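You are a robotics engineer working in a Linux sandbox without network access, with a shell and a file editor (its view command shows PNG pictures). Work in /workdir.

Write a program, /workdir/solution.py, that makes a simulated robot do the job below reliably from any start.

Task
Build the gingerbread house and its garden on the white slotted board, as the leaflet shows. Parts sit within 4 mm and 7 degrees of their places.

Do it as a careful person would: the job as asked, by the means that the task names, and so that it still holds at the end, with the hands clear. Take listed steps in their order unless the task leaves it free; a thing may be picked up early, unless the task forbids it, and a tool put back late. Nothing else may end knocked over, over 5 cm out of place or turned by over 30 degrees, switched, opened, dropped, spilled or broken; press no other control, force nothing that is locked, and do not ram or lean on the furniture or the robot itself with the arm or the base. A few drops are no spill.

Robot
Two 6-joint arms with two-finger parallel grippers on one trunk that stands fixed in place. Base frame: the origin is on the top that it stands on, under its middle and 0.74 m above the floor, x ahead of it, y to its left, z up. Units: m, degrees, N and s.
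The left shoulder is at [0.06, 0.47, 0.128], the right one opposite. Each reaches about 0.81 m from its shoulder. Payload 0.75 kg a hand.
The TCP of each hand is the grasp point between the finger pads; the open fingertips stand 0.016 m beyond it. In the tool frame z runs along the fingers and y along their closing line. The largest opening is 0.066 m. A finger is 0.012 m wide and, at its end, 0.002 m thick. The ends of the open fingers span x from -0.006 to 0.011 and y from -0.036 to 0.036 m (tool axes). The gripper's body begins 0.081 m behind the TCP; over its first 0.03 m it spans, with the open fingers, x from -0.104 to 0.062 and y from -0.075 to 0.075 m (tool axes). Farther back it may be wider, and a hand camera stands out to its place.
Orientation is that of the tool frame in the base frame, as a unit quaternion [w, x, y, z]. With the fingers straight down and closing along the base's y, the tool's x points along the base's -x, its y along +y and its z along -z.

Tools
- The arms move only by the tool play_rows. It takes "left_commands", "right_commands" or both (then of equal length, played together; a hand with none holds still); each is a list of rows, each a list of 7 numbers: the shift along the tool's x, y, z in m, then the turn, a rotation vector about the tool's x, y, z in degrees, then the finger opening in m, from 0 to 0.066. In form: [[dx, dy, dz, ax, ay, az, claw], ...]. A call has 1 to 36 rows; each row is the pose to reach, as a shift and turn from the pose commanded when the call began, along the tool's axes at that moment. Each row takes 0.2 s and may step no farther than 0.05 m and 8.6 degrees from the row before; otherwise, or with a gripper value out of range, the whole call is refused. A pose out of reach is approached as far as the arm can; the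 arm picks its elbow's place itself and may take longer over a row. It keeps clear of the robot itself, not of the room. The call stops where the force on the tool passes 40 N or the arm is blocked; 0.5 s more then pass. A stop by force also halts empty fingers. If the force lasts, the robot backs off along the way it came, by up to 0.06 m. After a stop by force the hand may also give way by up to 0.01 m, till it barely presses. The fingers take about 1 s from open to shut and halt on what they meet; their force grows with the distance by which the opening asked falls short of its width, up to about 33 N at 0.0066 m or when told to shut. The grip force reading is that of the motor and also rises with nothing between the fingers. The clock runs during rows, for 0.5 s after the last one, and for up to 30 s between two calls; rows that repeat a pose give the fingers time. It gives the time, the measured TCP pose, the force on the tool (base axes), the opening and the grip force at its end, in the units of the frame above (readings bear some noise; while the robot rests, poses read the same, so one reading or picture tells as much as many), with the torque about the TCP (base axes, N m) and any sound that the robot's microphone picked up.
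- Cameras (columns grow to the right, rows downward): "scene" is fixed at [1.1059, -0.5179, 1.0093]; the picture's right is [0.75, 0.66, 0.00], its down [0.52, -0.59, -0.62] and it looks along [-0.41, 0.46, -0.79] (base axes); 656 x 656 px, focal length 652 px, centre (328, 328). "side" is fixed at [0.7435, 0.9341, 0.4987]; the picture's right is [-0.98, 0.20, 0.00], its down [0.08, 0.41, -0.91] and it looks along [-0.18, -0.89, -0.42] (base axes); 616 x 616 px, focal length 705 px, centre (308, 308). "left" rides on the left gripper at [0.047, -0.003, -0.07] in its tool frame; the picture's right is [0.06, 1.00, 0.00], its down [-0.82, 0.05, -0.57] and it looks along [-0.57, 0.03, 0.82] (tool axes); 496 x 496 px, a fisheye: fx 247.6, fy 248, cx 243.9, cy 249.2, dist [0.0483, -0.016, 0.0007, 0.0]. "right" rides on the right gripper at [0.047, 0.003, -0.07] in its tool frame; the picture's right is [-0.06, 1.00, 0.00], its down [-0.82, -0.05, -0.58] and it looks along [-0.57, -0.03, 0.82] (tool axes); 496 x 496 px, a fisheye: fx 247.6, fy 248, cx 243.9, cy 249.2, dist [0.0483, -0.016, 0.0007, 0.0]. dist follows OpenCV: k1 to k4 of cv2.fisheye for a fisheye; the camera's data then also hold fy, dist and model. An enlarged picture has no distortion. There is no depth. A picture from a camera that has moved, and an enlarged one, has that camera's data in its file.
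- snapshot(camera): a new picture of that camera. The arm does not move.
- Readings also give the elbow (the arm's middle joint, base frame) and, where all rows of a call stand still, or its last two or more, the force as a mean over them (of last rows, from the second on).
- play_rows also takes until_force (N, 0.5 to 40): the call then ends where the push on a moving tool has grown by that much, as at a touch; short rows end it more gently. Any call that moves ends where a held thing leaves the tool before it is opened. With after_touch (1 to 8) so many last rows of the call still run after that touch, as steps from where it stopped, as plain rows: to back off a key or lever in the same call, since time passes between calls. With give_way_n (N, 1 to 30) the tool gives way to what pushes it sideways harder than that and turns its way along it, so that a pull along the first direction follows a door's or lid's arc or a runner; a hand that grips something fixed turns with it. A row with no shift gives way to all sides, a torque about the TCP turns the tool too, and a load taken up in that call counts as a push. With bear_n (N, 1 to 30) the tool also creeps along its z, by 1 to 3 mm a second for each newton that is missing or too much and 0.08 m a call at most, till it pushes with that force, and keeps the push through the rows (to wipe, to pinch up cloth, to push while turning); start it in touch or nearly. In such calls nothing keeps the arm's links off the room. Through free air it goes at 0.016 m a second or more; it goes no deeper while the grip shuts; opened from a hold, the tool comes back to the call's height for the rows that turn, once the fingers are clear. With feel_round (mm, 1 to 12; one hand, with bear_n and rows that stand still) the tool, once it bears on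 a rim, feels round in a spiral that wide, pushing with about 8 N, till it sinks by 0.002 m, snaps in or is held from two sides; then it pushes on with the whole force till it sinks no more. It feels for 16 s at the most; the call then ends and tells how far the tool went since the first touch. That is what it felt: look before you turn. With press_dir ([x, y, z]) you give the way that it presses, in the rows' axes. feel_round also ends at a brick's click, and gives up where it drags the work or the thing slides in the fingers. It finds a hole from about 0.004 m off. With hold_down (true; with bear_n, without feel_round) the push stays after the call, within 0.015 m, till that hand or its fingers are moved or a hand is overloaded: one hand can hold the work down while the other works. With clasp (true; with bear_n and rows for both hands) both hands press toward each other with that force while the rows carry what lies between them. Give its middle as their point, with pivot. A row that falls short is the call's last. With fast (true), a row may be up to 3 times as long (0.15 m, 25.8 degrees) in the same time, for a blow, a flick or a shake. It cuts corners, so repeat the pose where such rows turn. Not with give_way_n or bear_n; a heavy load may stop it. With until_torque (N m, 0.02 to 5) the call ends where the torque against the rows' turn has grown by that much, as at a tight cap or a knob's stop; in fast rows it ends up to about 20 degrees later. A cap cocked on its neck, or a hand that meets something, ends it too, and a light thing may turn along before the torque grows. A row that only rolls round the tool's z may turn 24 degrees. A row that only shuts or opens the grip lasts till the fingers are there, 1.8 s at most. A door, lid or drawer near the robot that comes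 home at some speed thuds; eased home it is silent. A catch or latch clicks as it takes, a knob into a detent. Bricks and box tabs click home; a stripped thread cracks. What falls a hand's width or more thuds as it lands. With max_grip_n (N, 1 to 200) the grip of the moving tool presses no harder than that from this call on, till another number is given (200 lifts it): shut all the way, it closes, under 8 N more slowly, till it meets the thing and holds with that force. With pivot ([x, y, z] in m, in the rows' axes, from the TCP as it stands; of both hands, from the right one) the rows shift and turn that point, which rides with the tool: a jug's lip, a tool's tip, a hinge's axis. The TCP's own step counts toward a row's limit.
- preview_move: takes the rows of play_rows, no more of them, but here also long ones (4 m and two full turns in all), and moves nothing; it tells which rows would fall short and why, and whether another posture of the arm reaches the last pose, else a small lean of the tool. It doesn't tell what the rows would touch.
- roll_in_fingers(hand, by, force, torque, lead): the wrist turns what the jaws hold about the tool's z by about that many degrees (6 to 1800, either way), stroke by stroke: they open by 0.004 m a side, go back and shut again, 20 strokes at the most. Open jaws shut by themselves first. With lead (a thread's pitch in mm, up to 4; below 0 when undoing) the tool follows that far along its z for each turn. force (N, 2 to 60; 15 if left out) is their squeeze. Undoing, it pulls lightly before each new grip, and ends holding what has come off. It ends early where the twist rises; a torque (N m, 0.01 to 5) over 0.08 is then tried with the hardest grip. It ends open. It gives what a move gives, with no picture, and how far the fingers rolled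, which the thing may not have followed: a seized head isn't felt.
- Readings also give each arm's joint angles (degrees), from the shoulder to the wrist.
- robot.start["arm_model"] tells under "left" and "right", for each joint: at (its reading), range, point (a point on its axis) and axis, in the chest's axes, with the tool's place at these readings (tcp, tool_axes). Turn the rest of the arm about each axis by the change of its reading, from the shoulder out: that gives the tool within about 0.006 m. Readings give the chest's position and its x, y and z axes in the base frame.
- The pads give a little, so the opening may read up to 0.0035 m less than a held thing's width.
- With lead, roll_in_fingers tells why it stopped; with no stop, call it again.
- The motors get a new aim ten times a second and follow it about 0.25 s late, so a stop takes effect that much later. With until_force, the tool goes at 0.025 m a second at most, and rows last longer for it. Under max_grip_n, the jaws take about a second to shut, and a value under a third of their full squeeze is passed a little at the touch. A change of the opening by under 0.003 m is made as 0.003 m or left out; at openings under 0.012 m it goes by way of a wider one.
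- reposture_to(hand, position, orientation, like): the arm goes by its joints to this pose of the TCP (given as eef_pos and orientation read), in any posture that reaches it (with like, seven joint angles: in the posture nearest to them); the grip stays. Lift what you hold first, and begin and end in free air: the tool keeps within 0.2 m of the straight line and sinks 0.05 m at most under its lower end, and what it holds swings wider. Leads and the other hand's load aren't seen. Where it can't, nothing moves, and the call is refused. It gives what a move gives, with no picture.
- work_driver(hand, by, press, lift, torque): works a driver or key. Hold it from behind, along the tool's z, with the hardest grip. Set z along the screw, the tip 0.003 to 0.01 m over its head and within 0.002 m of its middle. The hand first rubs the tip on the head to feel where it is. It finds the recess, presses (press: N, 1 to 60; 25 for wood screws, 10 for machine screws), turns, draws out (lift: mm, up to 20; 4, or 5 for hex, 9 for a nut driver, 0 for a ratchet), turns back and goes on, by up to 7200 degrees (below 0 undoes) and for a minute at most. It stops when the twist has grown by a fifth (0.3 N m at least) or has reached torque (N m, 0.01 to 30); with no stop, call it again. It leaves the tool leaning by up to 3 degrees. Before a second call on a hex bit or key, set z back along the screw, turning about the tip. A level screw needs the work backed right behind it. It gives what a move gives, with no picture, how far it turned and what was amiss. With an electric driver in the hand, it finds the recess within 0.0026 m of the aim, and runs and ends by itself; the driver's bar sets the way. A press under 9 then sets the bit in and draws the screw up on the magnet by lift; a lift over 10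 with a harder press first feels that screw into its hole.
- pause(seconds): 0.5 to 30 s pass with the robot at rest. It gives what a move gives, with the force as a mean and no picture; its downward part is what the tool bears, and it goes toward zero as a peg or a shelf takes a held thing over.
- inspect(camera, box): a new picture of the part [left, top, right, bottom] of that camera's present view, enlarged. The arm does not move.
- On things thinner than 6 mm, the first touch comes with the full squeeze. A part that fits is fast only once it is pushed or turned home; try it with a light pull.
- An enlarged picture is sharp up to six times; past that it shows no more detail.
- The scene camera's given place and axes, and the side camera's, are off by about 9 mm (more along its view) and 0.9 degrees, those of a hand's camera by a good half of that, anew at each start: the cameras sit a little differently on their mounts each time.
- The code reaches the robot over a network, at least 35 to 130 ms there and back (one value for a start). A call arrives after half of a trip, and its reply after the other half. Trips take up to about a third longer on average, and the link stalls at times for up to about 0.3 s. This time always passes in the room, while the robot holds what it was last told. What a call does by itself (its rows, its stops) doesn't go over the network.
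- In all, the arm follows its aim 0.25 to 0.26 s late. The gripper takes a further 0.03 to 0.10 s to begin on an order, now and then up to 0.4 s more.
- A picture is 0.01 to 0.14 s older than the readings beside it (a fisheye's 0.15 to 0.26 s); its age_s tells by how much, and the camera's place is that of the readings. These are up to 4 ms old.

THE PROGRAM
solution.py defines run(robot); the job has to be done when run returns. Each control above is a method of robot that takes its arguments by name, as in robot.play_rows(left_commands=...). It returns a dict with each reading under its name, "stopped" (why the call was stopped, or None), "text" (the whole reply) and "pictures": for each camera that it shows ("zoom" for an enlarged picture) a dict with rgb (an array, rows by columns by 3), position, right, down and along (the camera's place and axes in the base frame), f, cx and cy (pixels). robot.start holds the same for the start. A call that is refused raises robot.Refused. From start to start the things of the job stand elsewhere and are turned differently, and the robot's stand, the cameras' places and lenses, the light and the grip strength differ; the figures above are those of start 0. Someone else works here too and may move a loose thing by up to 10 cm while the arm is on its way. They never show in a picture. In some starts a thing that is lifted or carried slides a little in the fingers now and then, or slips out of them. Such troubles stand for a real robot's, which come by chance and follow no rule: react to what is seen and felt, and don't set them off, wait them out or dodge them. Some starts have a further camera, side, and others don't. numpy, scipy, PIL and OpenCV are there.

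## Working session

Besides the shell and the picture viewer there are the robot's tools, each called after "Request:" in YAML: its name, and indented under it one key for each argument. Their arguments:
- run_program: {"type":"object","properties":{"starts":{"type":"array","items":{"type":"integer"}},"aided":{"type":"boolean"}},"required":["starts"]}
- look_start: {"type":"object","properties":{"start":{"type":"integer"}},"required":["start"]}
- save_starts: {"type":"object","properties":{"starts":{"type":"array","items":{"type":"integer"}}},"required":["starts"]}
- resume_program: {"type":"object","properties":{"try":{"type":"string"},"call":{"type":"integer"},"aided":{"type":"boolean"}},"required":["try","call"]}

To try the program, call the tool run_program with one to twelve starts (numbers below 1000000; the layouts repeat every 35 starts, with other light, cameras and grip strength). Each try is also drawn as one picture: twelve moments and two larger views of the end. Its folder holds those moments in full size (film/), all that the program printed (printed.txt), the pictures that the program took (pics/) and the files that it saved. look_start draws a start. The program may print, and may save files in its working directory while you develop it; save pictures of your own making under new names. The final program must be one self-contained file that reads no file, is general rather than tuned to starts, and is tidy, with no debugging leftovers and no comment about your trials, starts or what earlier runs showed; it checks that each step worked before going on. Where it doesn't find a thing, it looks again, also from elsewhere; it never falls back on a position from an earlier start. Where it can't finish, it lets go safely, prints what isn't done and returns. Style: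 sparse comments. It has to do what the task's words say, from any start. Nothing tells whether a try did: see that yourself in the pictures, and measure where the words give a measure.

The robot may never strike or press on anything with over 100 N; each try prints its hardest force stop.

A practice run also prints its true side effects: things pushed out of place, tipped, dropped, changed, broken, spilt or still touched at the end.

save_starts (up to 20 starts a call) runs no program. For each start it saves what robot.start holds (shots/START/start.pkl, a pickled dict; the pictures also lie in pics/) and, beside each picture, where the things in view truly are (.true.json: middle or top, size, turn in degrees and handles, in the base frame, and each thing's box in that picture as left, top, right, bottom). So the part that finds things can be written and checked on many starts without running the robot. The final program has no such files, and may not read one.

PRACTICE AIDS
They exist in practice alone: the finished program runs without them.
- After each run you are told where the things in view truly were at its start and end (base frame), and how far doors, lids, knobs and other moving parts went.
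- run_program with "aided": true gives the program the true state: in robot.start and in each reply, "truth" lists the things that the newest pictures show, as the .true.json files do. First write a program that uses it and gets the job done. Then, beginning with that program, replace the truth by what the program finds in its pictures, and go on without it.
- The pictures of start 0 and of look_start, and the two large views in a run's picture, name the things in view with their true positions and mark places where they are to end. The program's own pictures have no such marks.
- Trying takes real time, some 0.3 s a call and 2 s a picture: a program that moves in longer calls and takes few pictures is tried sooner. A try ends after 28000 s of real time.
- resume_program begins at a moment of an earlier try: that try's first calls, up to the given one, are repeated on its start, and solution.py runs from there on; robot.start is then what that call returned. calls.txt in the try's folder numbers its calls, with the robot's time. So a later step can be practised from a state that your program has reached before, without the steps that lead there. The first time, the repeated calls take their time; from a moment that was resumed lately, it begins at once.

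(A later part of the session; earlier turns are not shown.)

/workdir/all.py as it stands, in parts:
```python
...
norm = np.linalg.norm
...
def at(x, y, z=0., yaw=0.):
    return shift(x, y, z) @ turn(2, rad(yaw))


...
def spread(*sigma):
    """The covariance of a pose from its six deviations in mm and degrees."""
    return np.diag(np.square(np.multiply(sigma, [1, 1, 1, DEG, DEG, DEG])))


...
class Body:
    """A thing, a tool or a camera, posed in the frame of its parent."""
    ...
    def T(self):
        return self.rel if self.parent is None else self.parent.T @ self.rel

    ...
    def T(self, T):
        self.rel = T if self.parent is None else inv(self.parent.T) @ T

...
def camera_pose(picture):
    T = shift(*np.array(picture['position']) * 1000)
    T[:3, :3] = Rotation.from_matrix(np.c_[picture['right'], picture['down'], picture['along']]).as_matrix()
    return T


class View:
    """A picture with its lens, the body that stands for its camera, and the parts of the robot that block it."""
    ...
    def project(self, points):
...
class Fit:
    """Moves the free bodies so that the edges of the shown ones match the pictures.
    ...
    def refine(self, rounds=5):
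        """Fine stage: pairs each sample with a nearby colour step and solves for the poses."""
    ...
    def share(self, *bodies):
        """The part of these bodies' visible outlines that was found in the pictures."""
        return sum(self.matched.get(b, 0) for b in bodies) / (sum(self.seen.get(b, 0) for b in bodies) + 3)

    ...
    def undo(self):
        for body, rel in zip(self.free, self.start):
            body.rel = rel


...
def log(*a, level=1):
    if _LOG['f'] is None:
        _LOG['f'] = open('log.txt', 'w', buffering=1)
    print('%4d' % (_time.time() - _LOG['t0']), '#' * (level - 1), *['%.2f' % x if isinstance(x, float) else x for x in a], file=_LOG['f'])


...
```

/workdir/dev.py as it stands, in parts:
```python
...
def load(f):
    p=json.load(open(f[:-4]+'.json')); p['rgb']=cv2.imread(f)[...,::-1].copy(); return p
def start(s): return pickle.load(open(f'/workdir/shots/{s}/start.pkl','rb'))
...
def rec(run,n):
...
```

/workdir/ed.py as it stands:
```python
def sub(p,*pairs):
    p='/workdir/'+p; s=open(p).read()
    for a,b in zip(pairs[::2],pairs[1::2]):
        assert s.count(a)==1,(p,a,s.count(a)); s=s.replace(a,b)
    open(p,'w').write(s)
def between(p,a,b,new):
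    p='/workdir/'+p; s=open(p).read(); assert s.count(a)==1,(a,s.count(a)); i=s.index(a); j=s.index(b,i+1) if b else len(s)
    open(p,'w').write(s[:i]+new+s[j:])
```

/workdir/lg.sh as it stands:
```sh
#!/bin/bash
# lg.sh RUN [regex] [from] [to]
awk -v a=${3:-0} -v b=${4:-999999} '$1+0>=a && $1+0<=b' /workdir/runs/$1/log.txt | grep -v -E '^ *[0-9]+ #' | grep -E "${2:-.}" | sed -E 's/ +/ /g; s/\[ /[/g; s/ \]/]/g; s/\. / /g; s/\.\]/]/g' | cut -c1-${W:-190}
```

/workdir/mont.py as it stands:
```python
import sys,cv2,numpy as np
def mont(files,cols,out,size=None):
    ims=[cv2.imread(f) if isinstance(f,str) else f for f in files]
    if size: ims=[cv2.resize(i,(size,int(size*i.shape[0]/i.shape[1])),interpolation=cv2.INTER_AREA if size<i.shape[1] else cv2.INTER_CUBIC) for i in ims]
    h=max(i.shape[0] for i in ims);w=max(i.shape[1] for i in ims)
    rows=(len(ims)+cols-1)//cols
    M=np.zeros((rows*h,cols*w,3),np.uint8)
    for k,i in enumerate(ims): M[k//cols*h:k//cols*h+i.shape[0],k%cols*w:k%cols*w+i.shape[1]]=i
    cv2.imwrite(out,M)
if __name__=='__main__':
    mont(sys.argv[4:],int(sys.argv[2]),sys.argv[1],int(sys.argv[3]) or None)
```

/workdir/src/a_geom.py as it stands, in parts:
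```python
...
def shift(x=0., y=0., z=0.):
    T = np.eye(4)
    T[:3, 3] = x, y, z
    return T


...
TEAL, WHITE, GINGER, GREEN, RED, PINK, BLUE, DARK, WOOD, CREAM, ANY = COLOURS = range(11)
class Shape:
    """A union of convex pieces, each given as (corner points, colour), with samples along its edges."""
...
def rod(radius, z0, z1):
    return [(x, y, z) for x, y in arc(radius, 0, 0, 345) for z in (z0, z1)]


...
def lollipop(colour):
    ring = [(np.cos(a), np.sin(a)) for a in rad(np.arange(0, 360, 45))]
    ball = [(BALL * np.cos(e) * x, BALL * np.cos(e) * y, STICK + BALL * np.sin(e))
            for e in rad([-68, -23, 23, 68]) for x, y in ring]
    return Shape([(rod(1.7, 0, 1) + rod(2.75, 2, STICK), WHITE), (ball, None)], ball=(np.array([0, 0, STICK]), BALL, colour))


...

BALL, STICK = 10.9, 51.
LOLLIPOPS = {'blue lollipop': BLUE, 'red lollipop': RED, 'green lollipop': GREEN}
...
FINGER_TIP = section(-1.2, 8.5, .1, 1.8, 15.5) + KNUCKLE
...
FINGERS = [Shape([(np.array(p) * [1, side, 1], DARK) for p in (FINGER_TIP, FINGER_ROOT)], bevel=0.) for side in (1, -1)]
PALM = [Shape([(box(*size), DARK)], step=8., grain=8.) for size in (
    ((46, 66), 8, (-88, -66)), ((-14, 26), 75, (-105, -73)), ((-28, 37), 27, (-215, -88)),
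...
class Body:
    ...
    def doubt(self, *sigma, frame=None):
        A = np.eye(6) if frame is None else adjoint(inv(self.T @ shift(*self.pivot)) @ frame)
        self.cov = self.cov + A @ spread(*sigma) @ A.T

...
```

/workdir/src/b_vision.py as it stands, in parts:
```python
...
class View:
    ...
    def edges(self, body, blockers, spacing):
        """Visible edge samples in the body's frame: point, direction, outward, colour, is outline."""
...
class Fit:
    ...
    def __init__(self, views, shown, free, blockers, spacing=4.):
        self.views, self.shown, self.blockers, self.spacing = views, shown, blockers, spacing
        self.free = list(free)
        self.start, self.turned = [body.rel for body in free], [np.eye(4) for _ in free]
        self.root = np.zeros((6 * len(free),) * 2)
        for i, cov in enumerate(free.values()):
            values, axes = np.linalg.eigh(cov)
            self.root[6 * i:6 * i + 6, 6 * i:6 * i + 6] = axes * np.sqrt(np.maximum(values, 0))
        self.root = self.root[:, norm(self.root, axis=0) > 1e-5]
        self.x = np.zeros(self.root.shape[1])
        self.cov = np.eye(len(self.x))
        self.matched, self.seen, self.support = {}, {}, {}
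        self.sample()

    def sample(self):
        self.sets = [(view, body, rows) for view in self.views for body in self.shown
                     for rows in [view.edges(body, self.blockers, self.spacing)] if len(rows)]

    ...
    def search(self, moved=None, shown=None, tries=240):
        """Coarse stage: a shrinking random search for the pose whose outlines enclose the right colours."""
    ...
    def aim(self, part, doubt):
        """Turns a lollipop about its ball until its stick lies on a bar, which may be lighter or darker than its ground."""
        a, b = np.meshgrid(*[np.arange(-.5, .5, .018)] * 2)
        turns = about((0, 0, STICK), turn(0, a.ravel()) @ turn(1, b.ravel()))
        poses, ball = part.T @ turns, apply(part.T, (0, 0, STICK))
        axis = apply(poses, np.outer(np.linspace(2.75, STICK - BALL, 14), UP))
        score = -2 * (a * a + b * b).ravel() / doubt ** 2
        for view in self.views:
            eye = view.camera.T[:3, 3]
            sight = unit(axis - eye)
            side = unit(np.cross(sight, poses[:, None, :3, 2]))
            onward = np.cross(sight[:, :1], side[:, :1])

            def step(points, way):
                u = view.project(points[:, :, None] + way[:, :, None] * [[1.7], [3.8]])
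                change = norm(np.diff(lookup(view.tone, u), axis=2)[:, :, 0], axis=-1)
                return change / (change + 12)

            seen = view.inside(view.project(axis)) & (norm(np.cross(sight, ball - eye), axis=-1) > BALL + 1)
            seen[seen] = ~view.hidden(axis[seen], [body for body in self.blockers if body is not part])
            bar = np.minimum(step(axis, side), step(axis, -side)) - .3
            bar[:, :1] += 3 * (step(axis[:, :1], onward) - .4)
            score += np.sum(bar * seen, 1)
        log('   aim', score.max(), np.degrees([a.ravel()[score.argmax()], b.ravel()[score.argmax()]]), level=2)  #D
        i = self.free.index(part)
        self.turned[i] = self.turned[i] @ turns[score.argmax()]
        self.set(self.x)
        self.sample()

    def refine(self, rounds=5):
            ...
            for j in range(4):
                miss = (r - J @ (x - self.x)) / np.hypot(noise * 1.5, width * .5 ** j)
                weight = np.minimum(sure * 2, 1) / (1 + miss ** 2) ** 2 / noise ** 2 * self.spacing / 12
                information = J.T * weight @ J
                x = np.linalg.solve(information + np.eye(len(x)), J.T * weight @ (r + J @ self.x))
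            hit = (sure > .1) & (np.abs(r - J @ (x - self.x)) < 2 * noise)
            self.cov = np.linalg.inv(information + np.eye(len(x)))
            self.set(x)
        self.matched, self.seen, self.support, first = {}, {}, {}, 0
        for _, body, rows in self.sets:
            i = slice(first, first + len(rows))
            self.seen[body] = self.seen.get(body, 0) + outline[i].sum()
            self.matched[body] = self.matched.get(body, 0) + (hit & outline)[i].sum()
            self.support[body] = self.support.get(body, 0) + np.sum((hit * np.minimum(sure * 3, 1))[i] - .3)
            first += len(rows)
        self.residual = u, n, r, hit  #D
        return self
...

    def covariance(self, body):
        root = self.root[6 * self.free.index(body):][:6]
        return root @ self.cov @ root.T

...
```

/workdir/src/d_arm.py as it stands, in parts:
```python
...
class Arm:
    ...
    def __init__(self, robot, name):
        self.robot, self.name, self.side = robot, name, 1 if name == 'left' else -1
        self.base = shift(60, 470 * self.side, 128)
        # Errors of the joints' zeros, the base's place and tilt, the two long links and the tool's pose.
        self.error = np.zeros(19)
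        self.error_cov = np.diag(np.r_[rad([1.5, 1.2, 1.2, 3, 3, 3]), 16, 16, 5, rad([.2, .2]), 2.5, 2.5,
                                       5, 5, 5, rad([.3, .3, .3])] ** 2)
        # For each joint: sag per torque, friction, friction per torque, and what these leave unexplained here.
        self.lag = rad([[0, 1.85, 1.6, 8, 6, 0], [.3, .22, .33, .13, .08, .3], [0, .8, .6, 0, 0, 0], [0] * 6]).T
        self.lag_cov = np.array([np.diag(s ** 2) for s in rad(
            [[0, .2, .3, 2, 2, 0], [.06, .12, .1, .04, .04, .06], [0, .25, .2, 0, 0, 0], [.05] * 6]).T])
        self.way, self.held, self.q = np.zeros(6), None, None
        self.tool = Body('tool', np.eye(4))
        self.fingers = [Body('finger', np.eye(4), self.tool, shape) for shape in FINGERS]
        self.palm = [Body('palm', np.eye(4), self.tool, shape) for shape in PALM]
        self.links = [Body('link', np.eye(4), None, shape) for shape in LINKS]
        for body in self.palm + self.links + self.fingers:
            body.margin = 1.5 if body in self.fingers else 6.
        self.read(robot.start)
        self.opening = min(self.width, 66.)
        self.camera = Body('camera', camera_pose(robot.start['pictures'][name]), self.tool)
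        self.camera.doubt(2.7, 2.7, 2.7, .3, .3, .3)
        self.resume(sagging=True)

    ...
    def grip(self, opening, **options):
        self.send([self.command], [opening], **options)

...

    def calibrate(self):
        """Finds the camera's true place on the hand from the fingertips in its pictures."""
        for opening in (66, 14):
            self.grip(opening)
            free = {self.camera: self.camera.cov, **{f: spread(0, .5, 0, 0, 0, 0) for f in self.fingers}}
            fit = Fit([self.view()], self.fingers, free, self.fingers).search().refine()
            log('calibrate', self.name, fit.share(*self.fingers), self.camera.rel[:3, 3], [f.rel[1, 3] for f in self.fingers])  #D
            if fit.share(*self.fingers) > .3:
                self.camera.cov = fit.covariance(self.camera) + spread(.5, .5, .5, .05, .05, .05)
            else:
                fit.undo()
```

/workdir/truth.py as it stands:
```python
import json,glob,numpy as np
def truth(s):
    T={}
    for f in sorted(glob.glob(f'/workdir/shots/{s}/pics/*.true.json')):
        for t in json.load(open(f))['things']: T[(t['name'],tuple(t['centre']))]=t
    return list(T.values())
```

View /workdir/v/b.png

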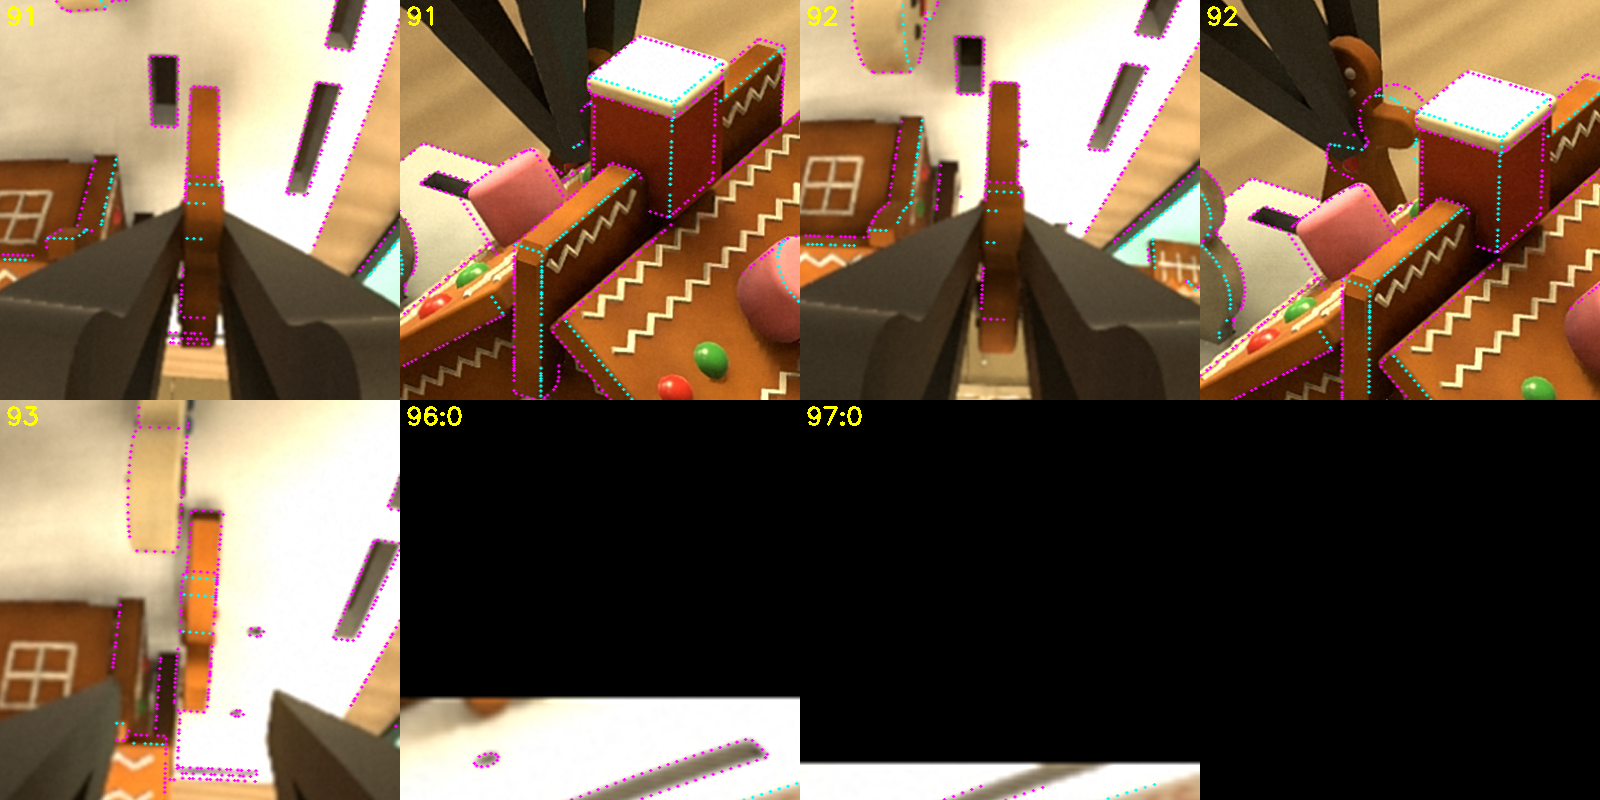

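View /workdir/v/a.png

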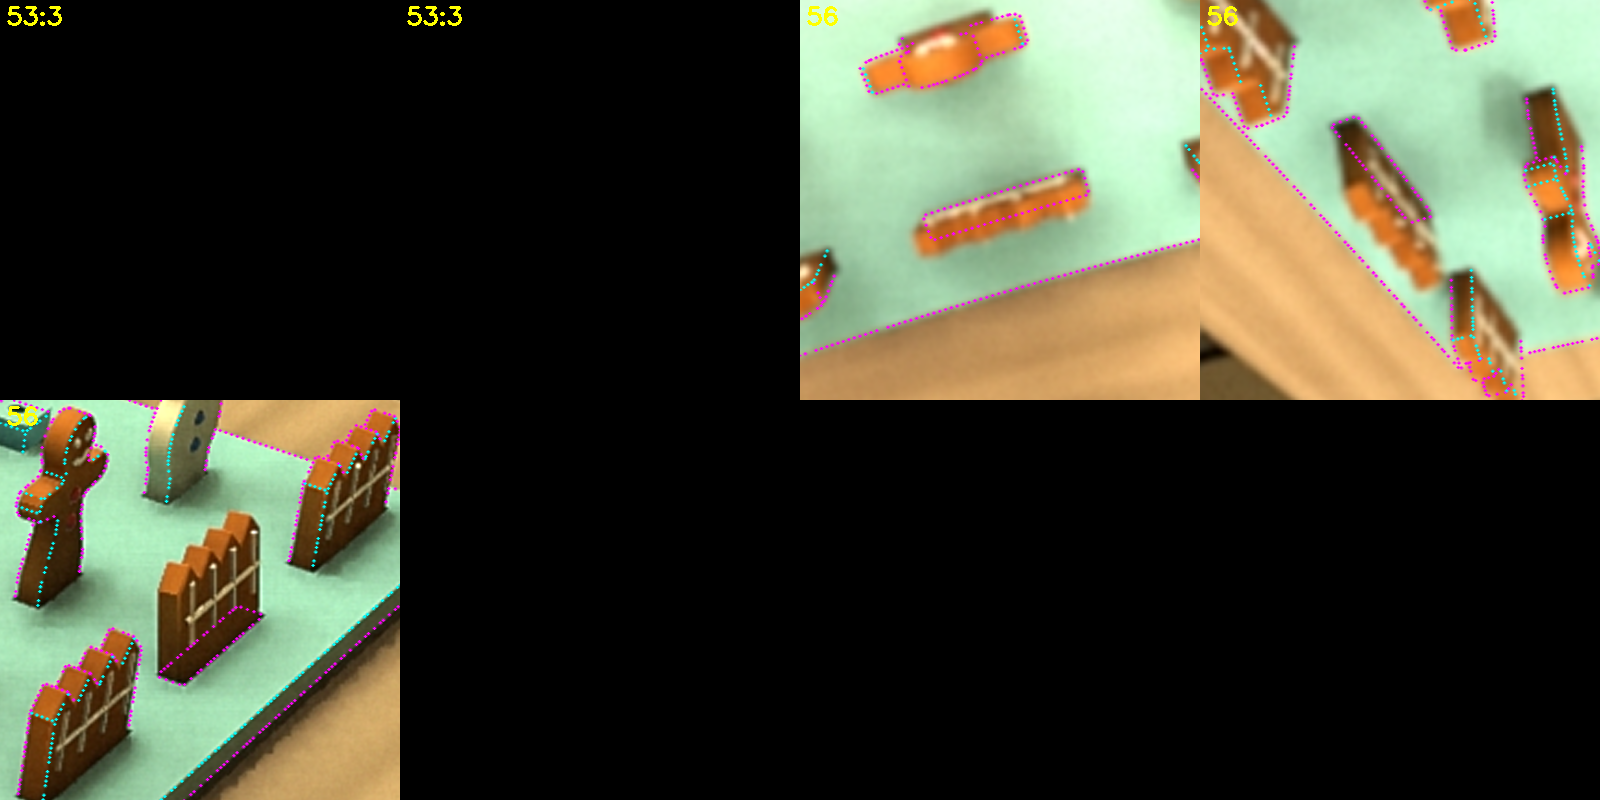

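```bash
cd /workdir; cat > t27.py <<'E'
from dev import *
run='017_start13'
for n in range(1,57):
    V,B,A,d=rec(run,n); g=[b for b in B if b.kind=='garden rack']
    if not g: continue
    f=Body('fence',g[0].T@at(82,0,5,90)); out=[]
    for i,v in enumerate(V):
        fit=Fit([v],[f],{f:spread(1,1,.5,1,1,1)},[b for b in B if norm(b.centre-f.centre)>9]+[f]).refine(); fit.undo()
        if fit.seen.get(f,0)>18: out.append('%d:%.2f/%d'%(i,fit.share(f),fit.seen[f]))
    if out: print(n,*out,end=' | ')
E
python3 t27.py; echo; ./lg.sh 017_start13 'PUSH|pushed|CHECK|rec (8|9|1[0-9])$' 0 330 | cut -c1-150; python3 -c "
import cv2; a=cv2.imread('runs/017_start13/film.png'); print(a.shape); cv2.imwrite('v/a.png',a[a.shape[0]//2:])"
```

```text
2 1:0.25/53 | 3 0:0.22/20 | 4 0:0.30/24 | 5 0:0.21/21 1:0.30/24 2:0.39/51 | 53 1:0.23/49 | 54 0:0.25/21 | 55 0:0.38/26 | 56 0:0.25/21 1:0.38/26 2:0.25/49 | 
 127 seek [] rec 8
 141 CHECKPOINT survey call 30 cpu 32 robot t 77.60
 149 PUSH garden rack [475.2 304.8 0 0 0 -0.7] to [465 387.5 0 0 0 -0.2] 1.05 ('left', array([11., -120]), array([-23.5, -0 , 178.5]), array([-7.74, 8
 163 observe h share 0.87 423 | garden rack 0.87/146 [2 0.2 0 0 0 -0.1] | tool 0.00/0 [2.5 0 -0.3 0.3 0.3 -0] rec 9
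 174 pushed [-7.74 82.96] [-9.56 81.46 0.2] [7.3, -11.0, -1.6]
 182 observe hs share 0.74 1359 | garden rack 0.70/200 [8.7 -1 0 0 0 1.7] | house rack 0.53/128 [2.5 0.2 0 0 0 -0] | board 0.87/359 [-2.1 -0.3 0 0 0 0
 186 observe h share 0.78 629 rec 11
 191 observe h share 0.82 419 | tool 0.00/0 [2.6 -0.2 -2.6 -0.1 -0.1 -0.3] rec 12
 194 seek [] rec 13
 200 PUSH house rack [462.5 -325.1 0 0 0 -5.1] to [465 -447.5 0 0 0 -1.5] 0.63 ('right', array([-27., 140]), array([0., -15., 0]), array([-4.46, -122.
 207 observe h share 0.88 333 | tool 0.00/0 [0.8 4.4 -1.3 0.3 -0.1 0.1] rec 14
 221 pushed [-4.46 -122.34] [-7.42 -116.5 0.94] [5.8, 9.4, -1.2]
 231 observe hs share 0.73 1219 | house rack 0.84/250 [-0.8 -0.1 0 0 0 2.5] rec 15
 238 observe h share 0.77 451 rec 16
 245 observe h share 0.77 446 rec 17
 250 seek [] rec 18
 257 PUSH board [463.4 -13.9 0 -0 -0 -175.9] to [440 -170 0 -0 -0 -175.9] 2.55 ('left', array([-27., -100]), array([-46.6, -0 , 173.9]), array([-29.73
 267 observe h share 0.98 544 rec 19
 282 pushed [-29.73 -154.98] [-27.65 -152.61 1.62] [-9.7, 17.5, 1.4]
 289 PUSH board [463.7 -166.9 0 -0 -0 -179.6] to [440 -170 0 -0 -0 -175.9] 2.45 ('right', array([-135., -50]), array([-17.9, 14.9, -2.4]), array([-26.
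 316 pushed [-26.95 5.54] [-22.64 1.49 5.38] [11.5, 2.4, -0.1]
 324 CHECKPOINT house call 87 cpu 51 robot t 199.10
(1000, 1280, 3)
```

View /workdir/v/a.png

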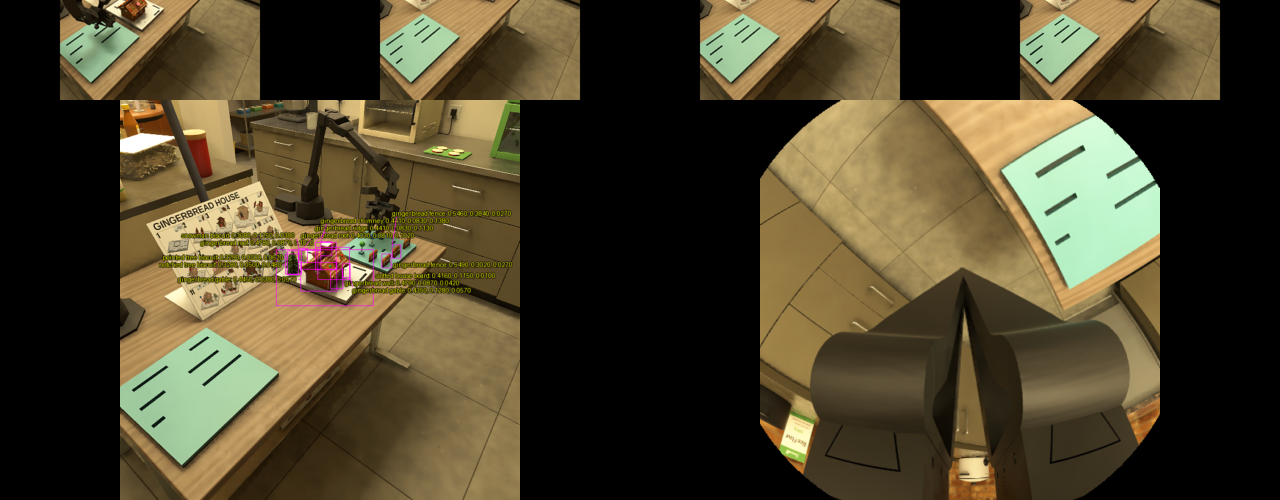

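```bash
cd /workdir; python3 crop.py 017_start13 'fence#2' 130 2:1 2:1r 5:2 5:1 5:0; cp v/a.png v/b.png; python3 - <<'E'
from dev import *
import cv2
a=cv2.imread('v/b.png'); st=start(13); p=st['pictures']['scene']; v=View(p,Body('camera',camera_pose(p))); u=v.project(np.array([555,303,27.])).astype(int)
im=cv2.resize(p['rgb'][u[1]-35:u[1]+35,u[0]-35:u[0]+35,::-1],(400,400),interpolation=cv2.INTER_CUBIC); a[400:,400:800]=im; cv2.imwrite('v/a.png',a)
print([ (t['name'],t['centre'],t['yaw'],t.get('size')) for t in truth(13) if 'fence' in t['name']])
for f in glob.glob('shots/13/pics/*.true.json'): print(f,[t for t in json.load(open(f)) if 'fence' in str(t)][:4])
E
```

```text
[('gingerbread fence', [0.547, 0.22, 0.027], 89.0, [0.05, 0.008, 0.043]), ('gingerbread fence', [0.546, 0.302, 0.027], 89.0, [0.05, 0.008, 0.043])]
shots/13/pics/000_side.true.json []
shots/13/pics/000_scene.true.json []
shots/13/pics/000_right.true.json []
shots/13/pics/000_left.true.json []
```

View /workdir/v/a.png

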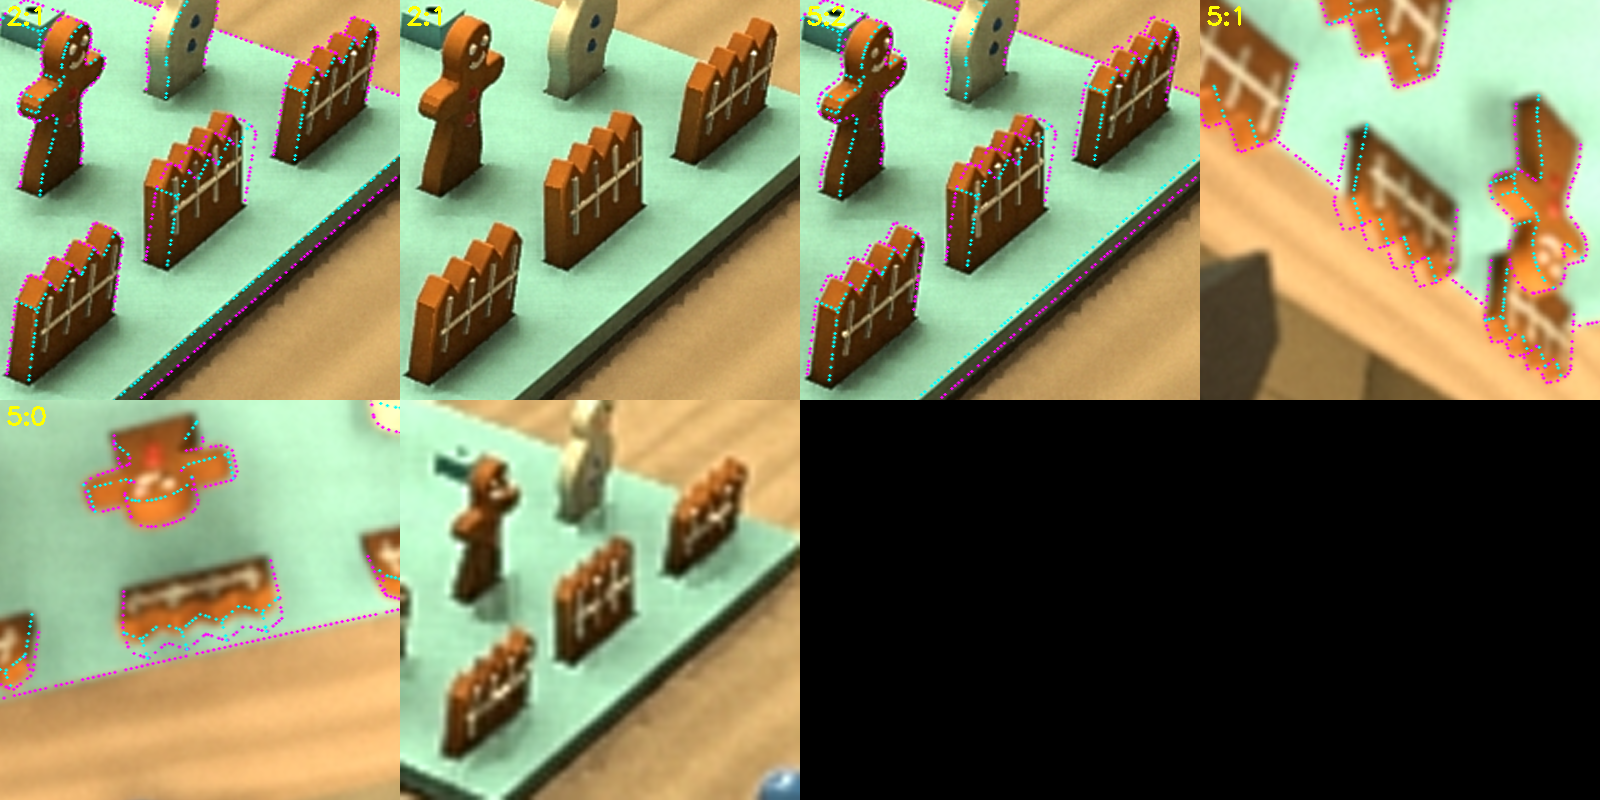

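```bash
cd /workdir; ./lg.sh 017_start13 '.' 1409 1600 | cut -c1-175 | head -32; python3 crop.py 017_start13 'man' 150 94 95 100 
```

```text
1409 observe h share 0.77 791 | man 0.71/56 [-0.1 3.3 -1.8 3 -0.4 1.7] rec 93
1409 RESULT man [1.8 0.8 0.9 2.4 -1.5 1.1] 1
1409 CHECKPOINT step12 call 433 cpu 143 robot t 918.60
1409 FETCH blue lollipop 8.59 [1.33 0.77 49.71] tilt 50.00
1418 observe h share 0.87 115 | blue lollipop 0.89/53 [1.1 1 -2.6 -0 -0.7 0.2] rec 94
1422 gripped 17.70 32.80 [-1.7 -3.3 -1.8 0.3 -0.4 0]
1439 observe hs share 0.79 1517 | blue lollipop 0.74/115 [3.4 8.8 -0.1 9.7 -2.7 -1.2] rec 95
1449 observe hs share 0.79 1496 | blue lollipop 0.70/112 [0.2 -0 0 0.6 -1.4 -1.9] rec 96
1455 above [0 0] [-0.35 -0.3 20.17] [-0 0 0.1]
1459 touched [0.37 0.03 11.41] [1.3, 0.4, 3.9]
1464 pressed [0.89 1.36 0.64] [-0.3, 2.9, 9.9]
1472 observe h share 0.83 559 | blue lollipop 0.88/38 [-3.1 -3.2 -3.3 -3.5 3.8 -0.1] rec 97
1472 RESULT blue lollipop [-2.2 -1.6 -2.5 -2.9 3.4 -0.1] 1
1474 FETCH blue lollipop 2.87 [-1.24 -0.33 49.47] tilt 40.00
1487 observe h share 0.71 400 | blue lollipop 0.75/57 [-3.2 1.1 2.5 3.2 -0.5 0.3] rec 98
1492 gripped 16.80 32.50 [0.3 -0.7 1.2 0.1 0 0]
1498 TROUBLE step Missing(<<run_path>.Body object at 0x7fe0d686f750>) blue lollipop call 460 at ['step', 'fetch', 'pick']
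1498 CHECKPOINT trouble460 call 460 cpu 150 robot t 969.40
1505 observe s share 0.75 800 rec 99
1511 observe ssss share 0.82 3831 rec 100
1511 audit green lollipop 0.33 98 0.35
1516 observe h share 0.75 562 rec 101
1521 observe h share 0.74 690 rec 102
1523 find blue lollipop 1.29 [453 384.4 4.9 -0.9 0.7 90]
1523 seek [] rec 103
1531 FETCH blue lollipop 3.23 [-1.29 0 49.47] tilt 40.00
1541 observe h share 0.69 616 | blue lollipop 0.75/57 [2.4 1.2 -0.5 1.4 -5.2 0.1] rec 104
1546 gripped 16.00 32.60 [0.3 0.2 0.6 0.1 0.1 -0]
1550 TROUBLE step Missing(<<run_path>.Body object at 0x7fe0d686f750>) blue lollipop call 478 at ['step', 'fetch', 'pick']
1550 CHECKPOINT trouble478 call 478 cpu 156 robot t 1002.80
1556 observe s share 0.75 799 rec 105
1560 observe ssss share 0.82 3835 rec 106
```

View /workdir/v/a.png

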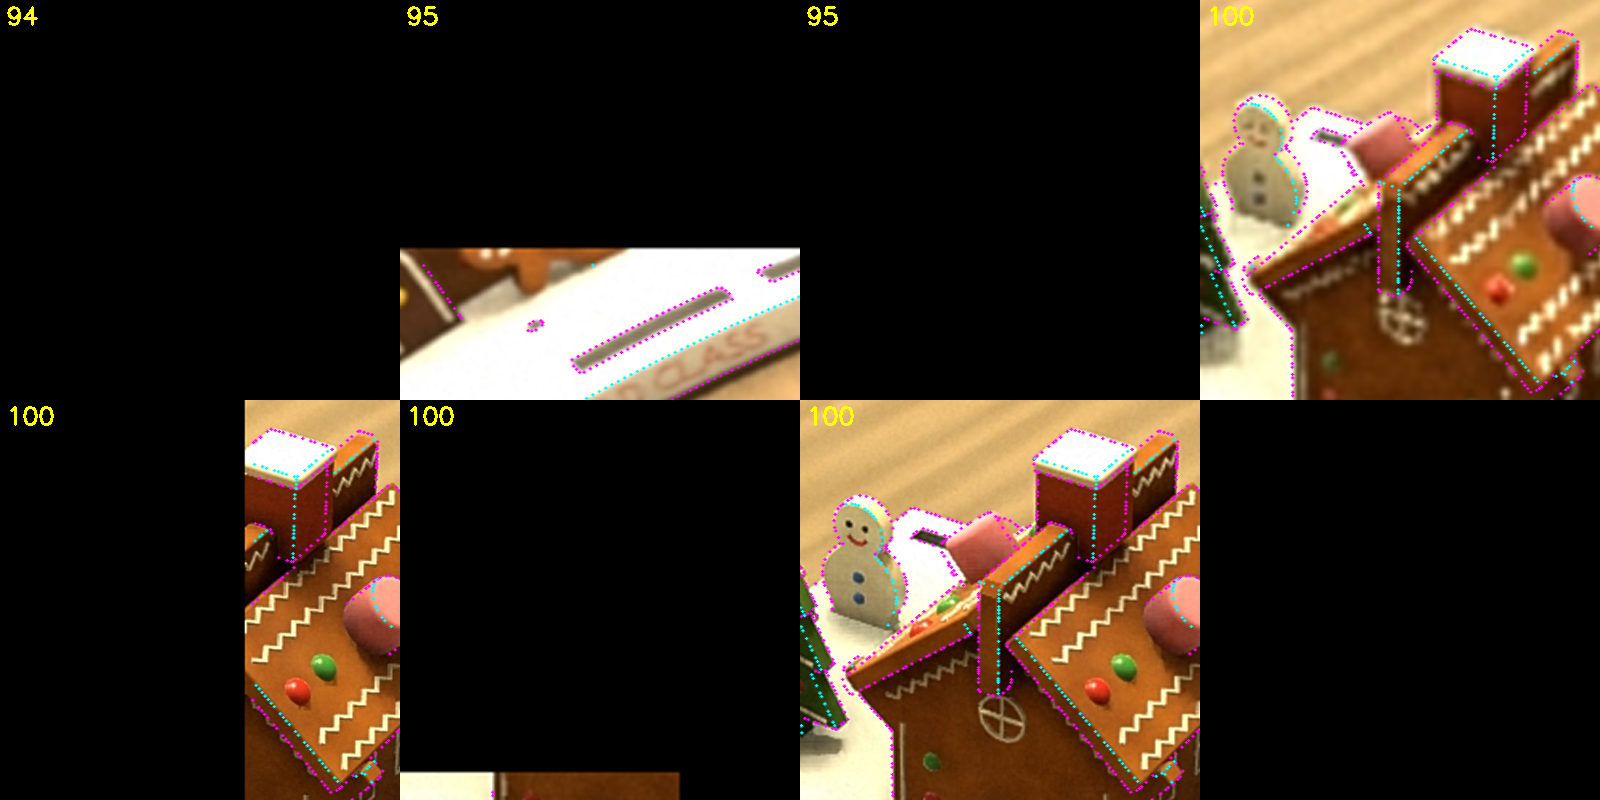

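```bash
cd /workdir; rm -rf src_bak2; cp -r src src_bak2; python3 - <<'E'
from ed import *
sub('src/a_geom.py',"rod(1.7, 0, 1) + rod(2.75, 2, STICK)","rod(1.2, 0, 1) + rod(2.5, 2, STICK)","BALL, STICK = 10.9, 51.","BALL, STICK = 11., 51.5",
"PALM = [","""TIPS = [Shape([(np.array(FINGER_TIP) * [1, side, 1], DARK)], step=.7, bevel=0.) for side in (1, -1)]
for tip in TIPS:
    tip.edges = tip.edges[tip.edges[:, 2] > -24]
PALM = [""")
sub('src/b_vision.py',"np.linspace(2.75, STICK - BALL, 14)","np.linspace(2.5, STICK - BALL, 14)","[[1.7], [3.8]]","[[1.5], [3.6]]",
"self.matched, self.seen, self.support = {}, {}, {}\n        self.sample()","self.tally = {}\n        self.sample()")
between('src/b_vision.py',"        self.matched, self.seen, self.support, first = {}, {}, {}, 0","    def covariance(",'''        self.tally, first = {}, 0
        for view, body, rows in self.sets:
            i = slice(first, first + len(rows))
            self.tally[view, body] = outline[i].sum(), (hit & outline)[i].sum(), np.sum((hit * np.minimum(sure * 3, 1))[i] - .3)
            first += len(rows)
        self.residual = u, n, r, hit  #D
        return self

    def count(self, bodies, views=None):
        """The outline samples in view, those of them that were found, and the support by all edges."""
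        return np.sum([self.tally.get((view, body), (0, 0, 0)) for view in views or self.views for body in bodies], 0)

    def seen(self, *bodies, views=None):
        return self.count(bodies, views)[0]

    def share(self, *bodies, views=None):
        """The part of these bodies' visible outlines that was found in the pictures."""
        return self.count(bodies, views)[1] / (self.seen(*bodies, views=views) + 3)

    def agreement(self, *bodies):
        """Like share, but the picture that agrees least counts as much as all together."""
        shares = [self.share(*bodies, views=[v]) for v in self.views if self.seen(*bodies, views=[v]) > 25]
        return (self.share(*bodies) + min(shares + [self.share(*bodies)])) / 2

''')
between('src/d_arm.py',"    def calibrate(self):",None,'''    def calibrate(self):
        """Finds the camera's true place on the hand from the fingertips, which stand out by moving between two pictures."""
        shots = []
        for opening in (14, 66):
            self.grip(opening)
            shots.append((self.view(), [Body('finger', f.T, self.tool, shape) for f, shape in zip(self.fingers, TIPS)]))
        for (view, _), (other, _) in (shots, shots[::-1]):
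            view.maps = {(DARK, 0): np.clip((other.tone - view.tone).mean(2) / 8 - .5, 0, 1)}
        given = self.camera.rel
        for offset in sorted(itertools.product((0, -8, 8), repeat=3), key=norm):
            self.camera.rel, cov, shares = shift(*offset) @ given, spread(4, 4, 4, .4, .4, .4), []
            for view, tips in (shots[1], *shots):
                free = {self.camera: cov, **{tip: spread(0, .4, 0, 0, 0, 0) for tip in tips}}
                fit = Fit([view], tips, free, tips).search().refine()
                cov, found = fit.covariance(self.camera) + spread(1.5, 1.5, 1.5, .1, .1, .1), self.camera.rel
                shares.append(fit.share(*tips))
                fit.undo()
                self.camera.rel = found
            log('calibrate', self.name, np.array(shares), self.camera.rel[:3, 3])  #D
            if min(shares[1:]) > .85:
                return True
        self.camera.rel = given
        return False
''')
sub('src/d_arm.py',"        self.camera.doubt(2.7, 2.7, 2.7, .3, .3, .3)\n","")
E
grep -n "\.seen\b\|\.support\|\.matched\|camera\.cov" src/*
```

```text
src/b_vision.py:339:        return self.count(bodies, views)[1] / (self.seen(*bodies, views=views) + 3)
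src/b_vision.py:343:        shares = [self.share(*bodies, views=[v]) for v in self.views if self.seen(*bodies, views=[v]) > 25]
src/f_world.py:75:        log('  observe', ''.join('h' if v.camera is not self.scene else 's' for v in views), 'share %.2f' % fit.share(*fit.shown), sum(fit.seen.values()), *['wider', wider, len(tried)] * (len(tried) > 1),  #D
src/f_world.py:76:            *['| %s %.2f/%d %s' % (b.kind, fit.share(b), fit.seen.get(b, 0), tw(inv(r) @ b.rel)) for b, r in zip(fit.free, fit.start) if b in subjects or apart(r, b.rel)[0] > 2],  #D
src/f_world.py:97:            support.append(fit.support.get(chimney, 0))
src/f_world.py:171:            log('   ', kind, fit.share(part), quality, fit.seen.get(part, 0), part.centre, np.degrees(np.arccos(part.T[2, 2])), level=2)  #D
src/f_world.py:232:            if part.kind not in BASES and not held and fit.seen.get(part, 0) > 15 and fit.share(part) < .35:
src/f_world.py:233:                log('  audit', part.kind, fit.share(part), fit.seen[part], colour_match(part, views, self.others(part)))  #D
src/g_hands.py:133:        if fit.sound and fit.seen.get(part, 0) > 20 and fit.share(part) < .2:
```

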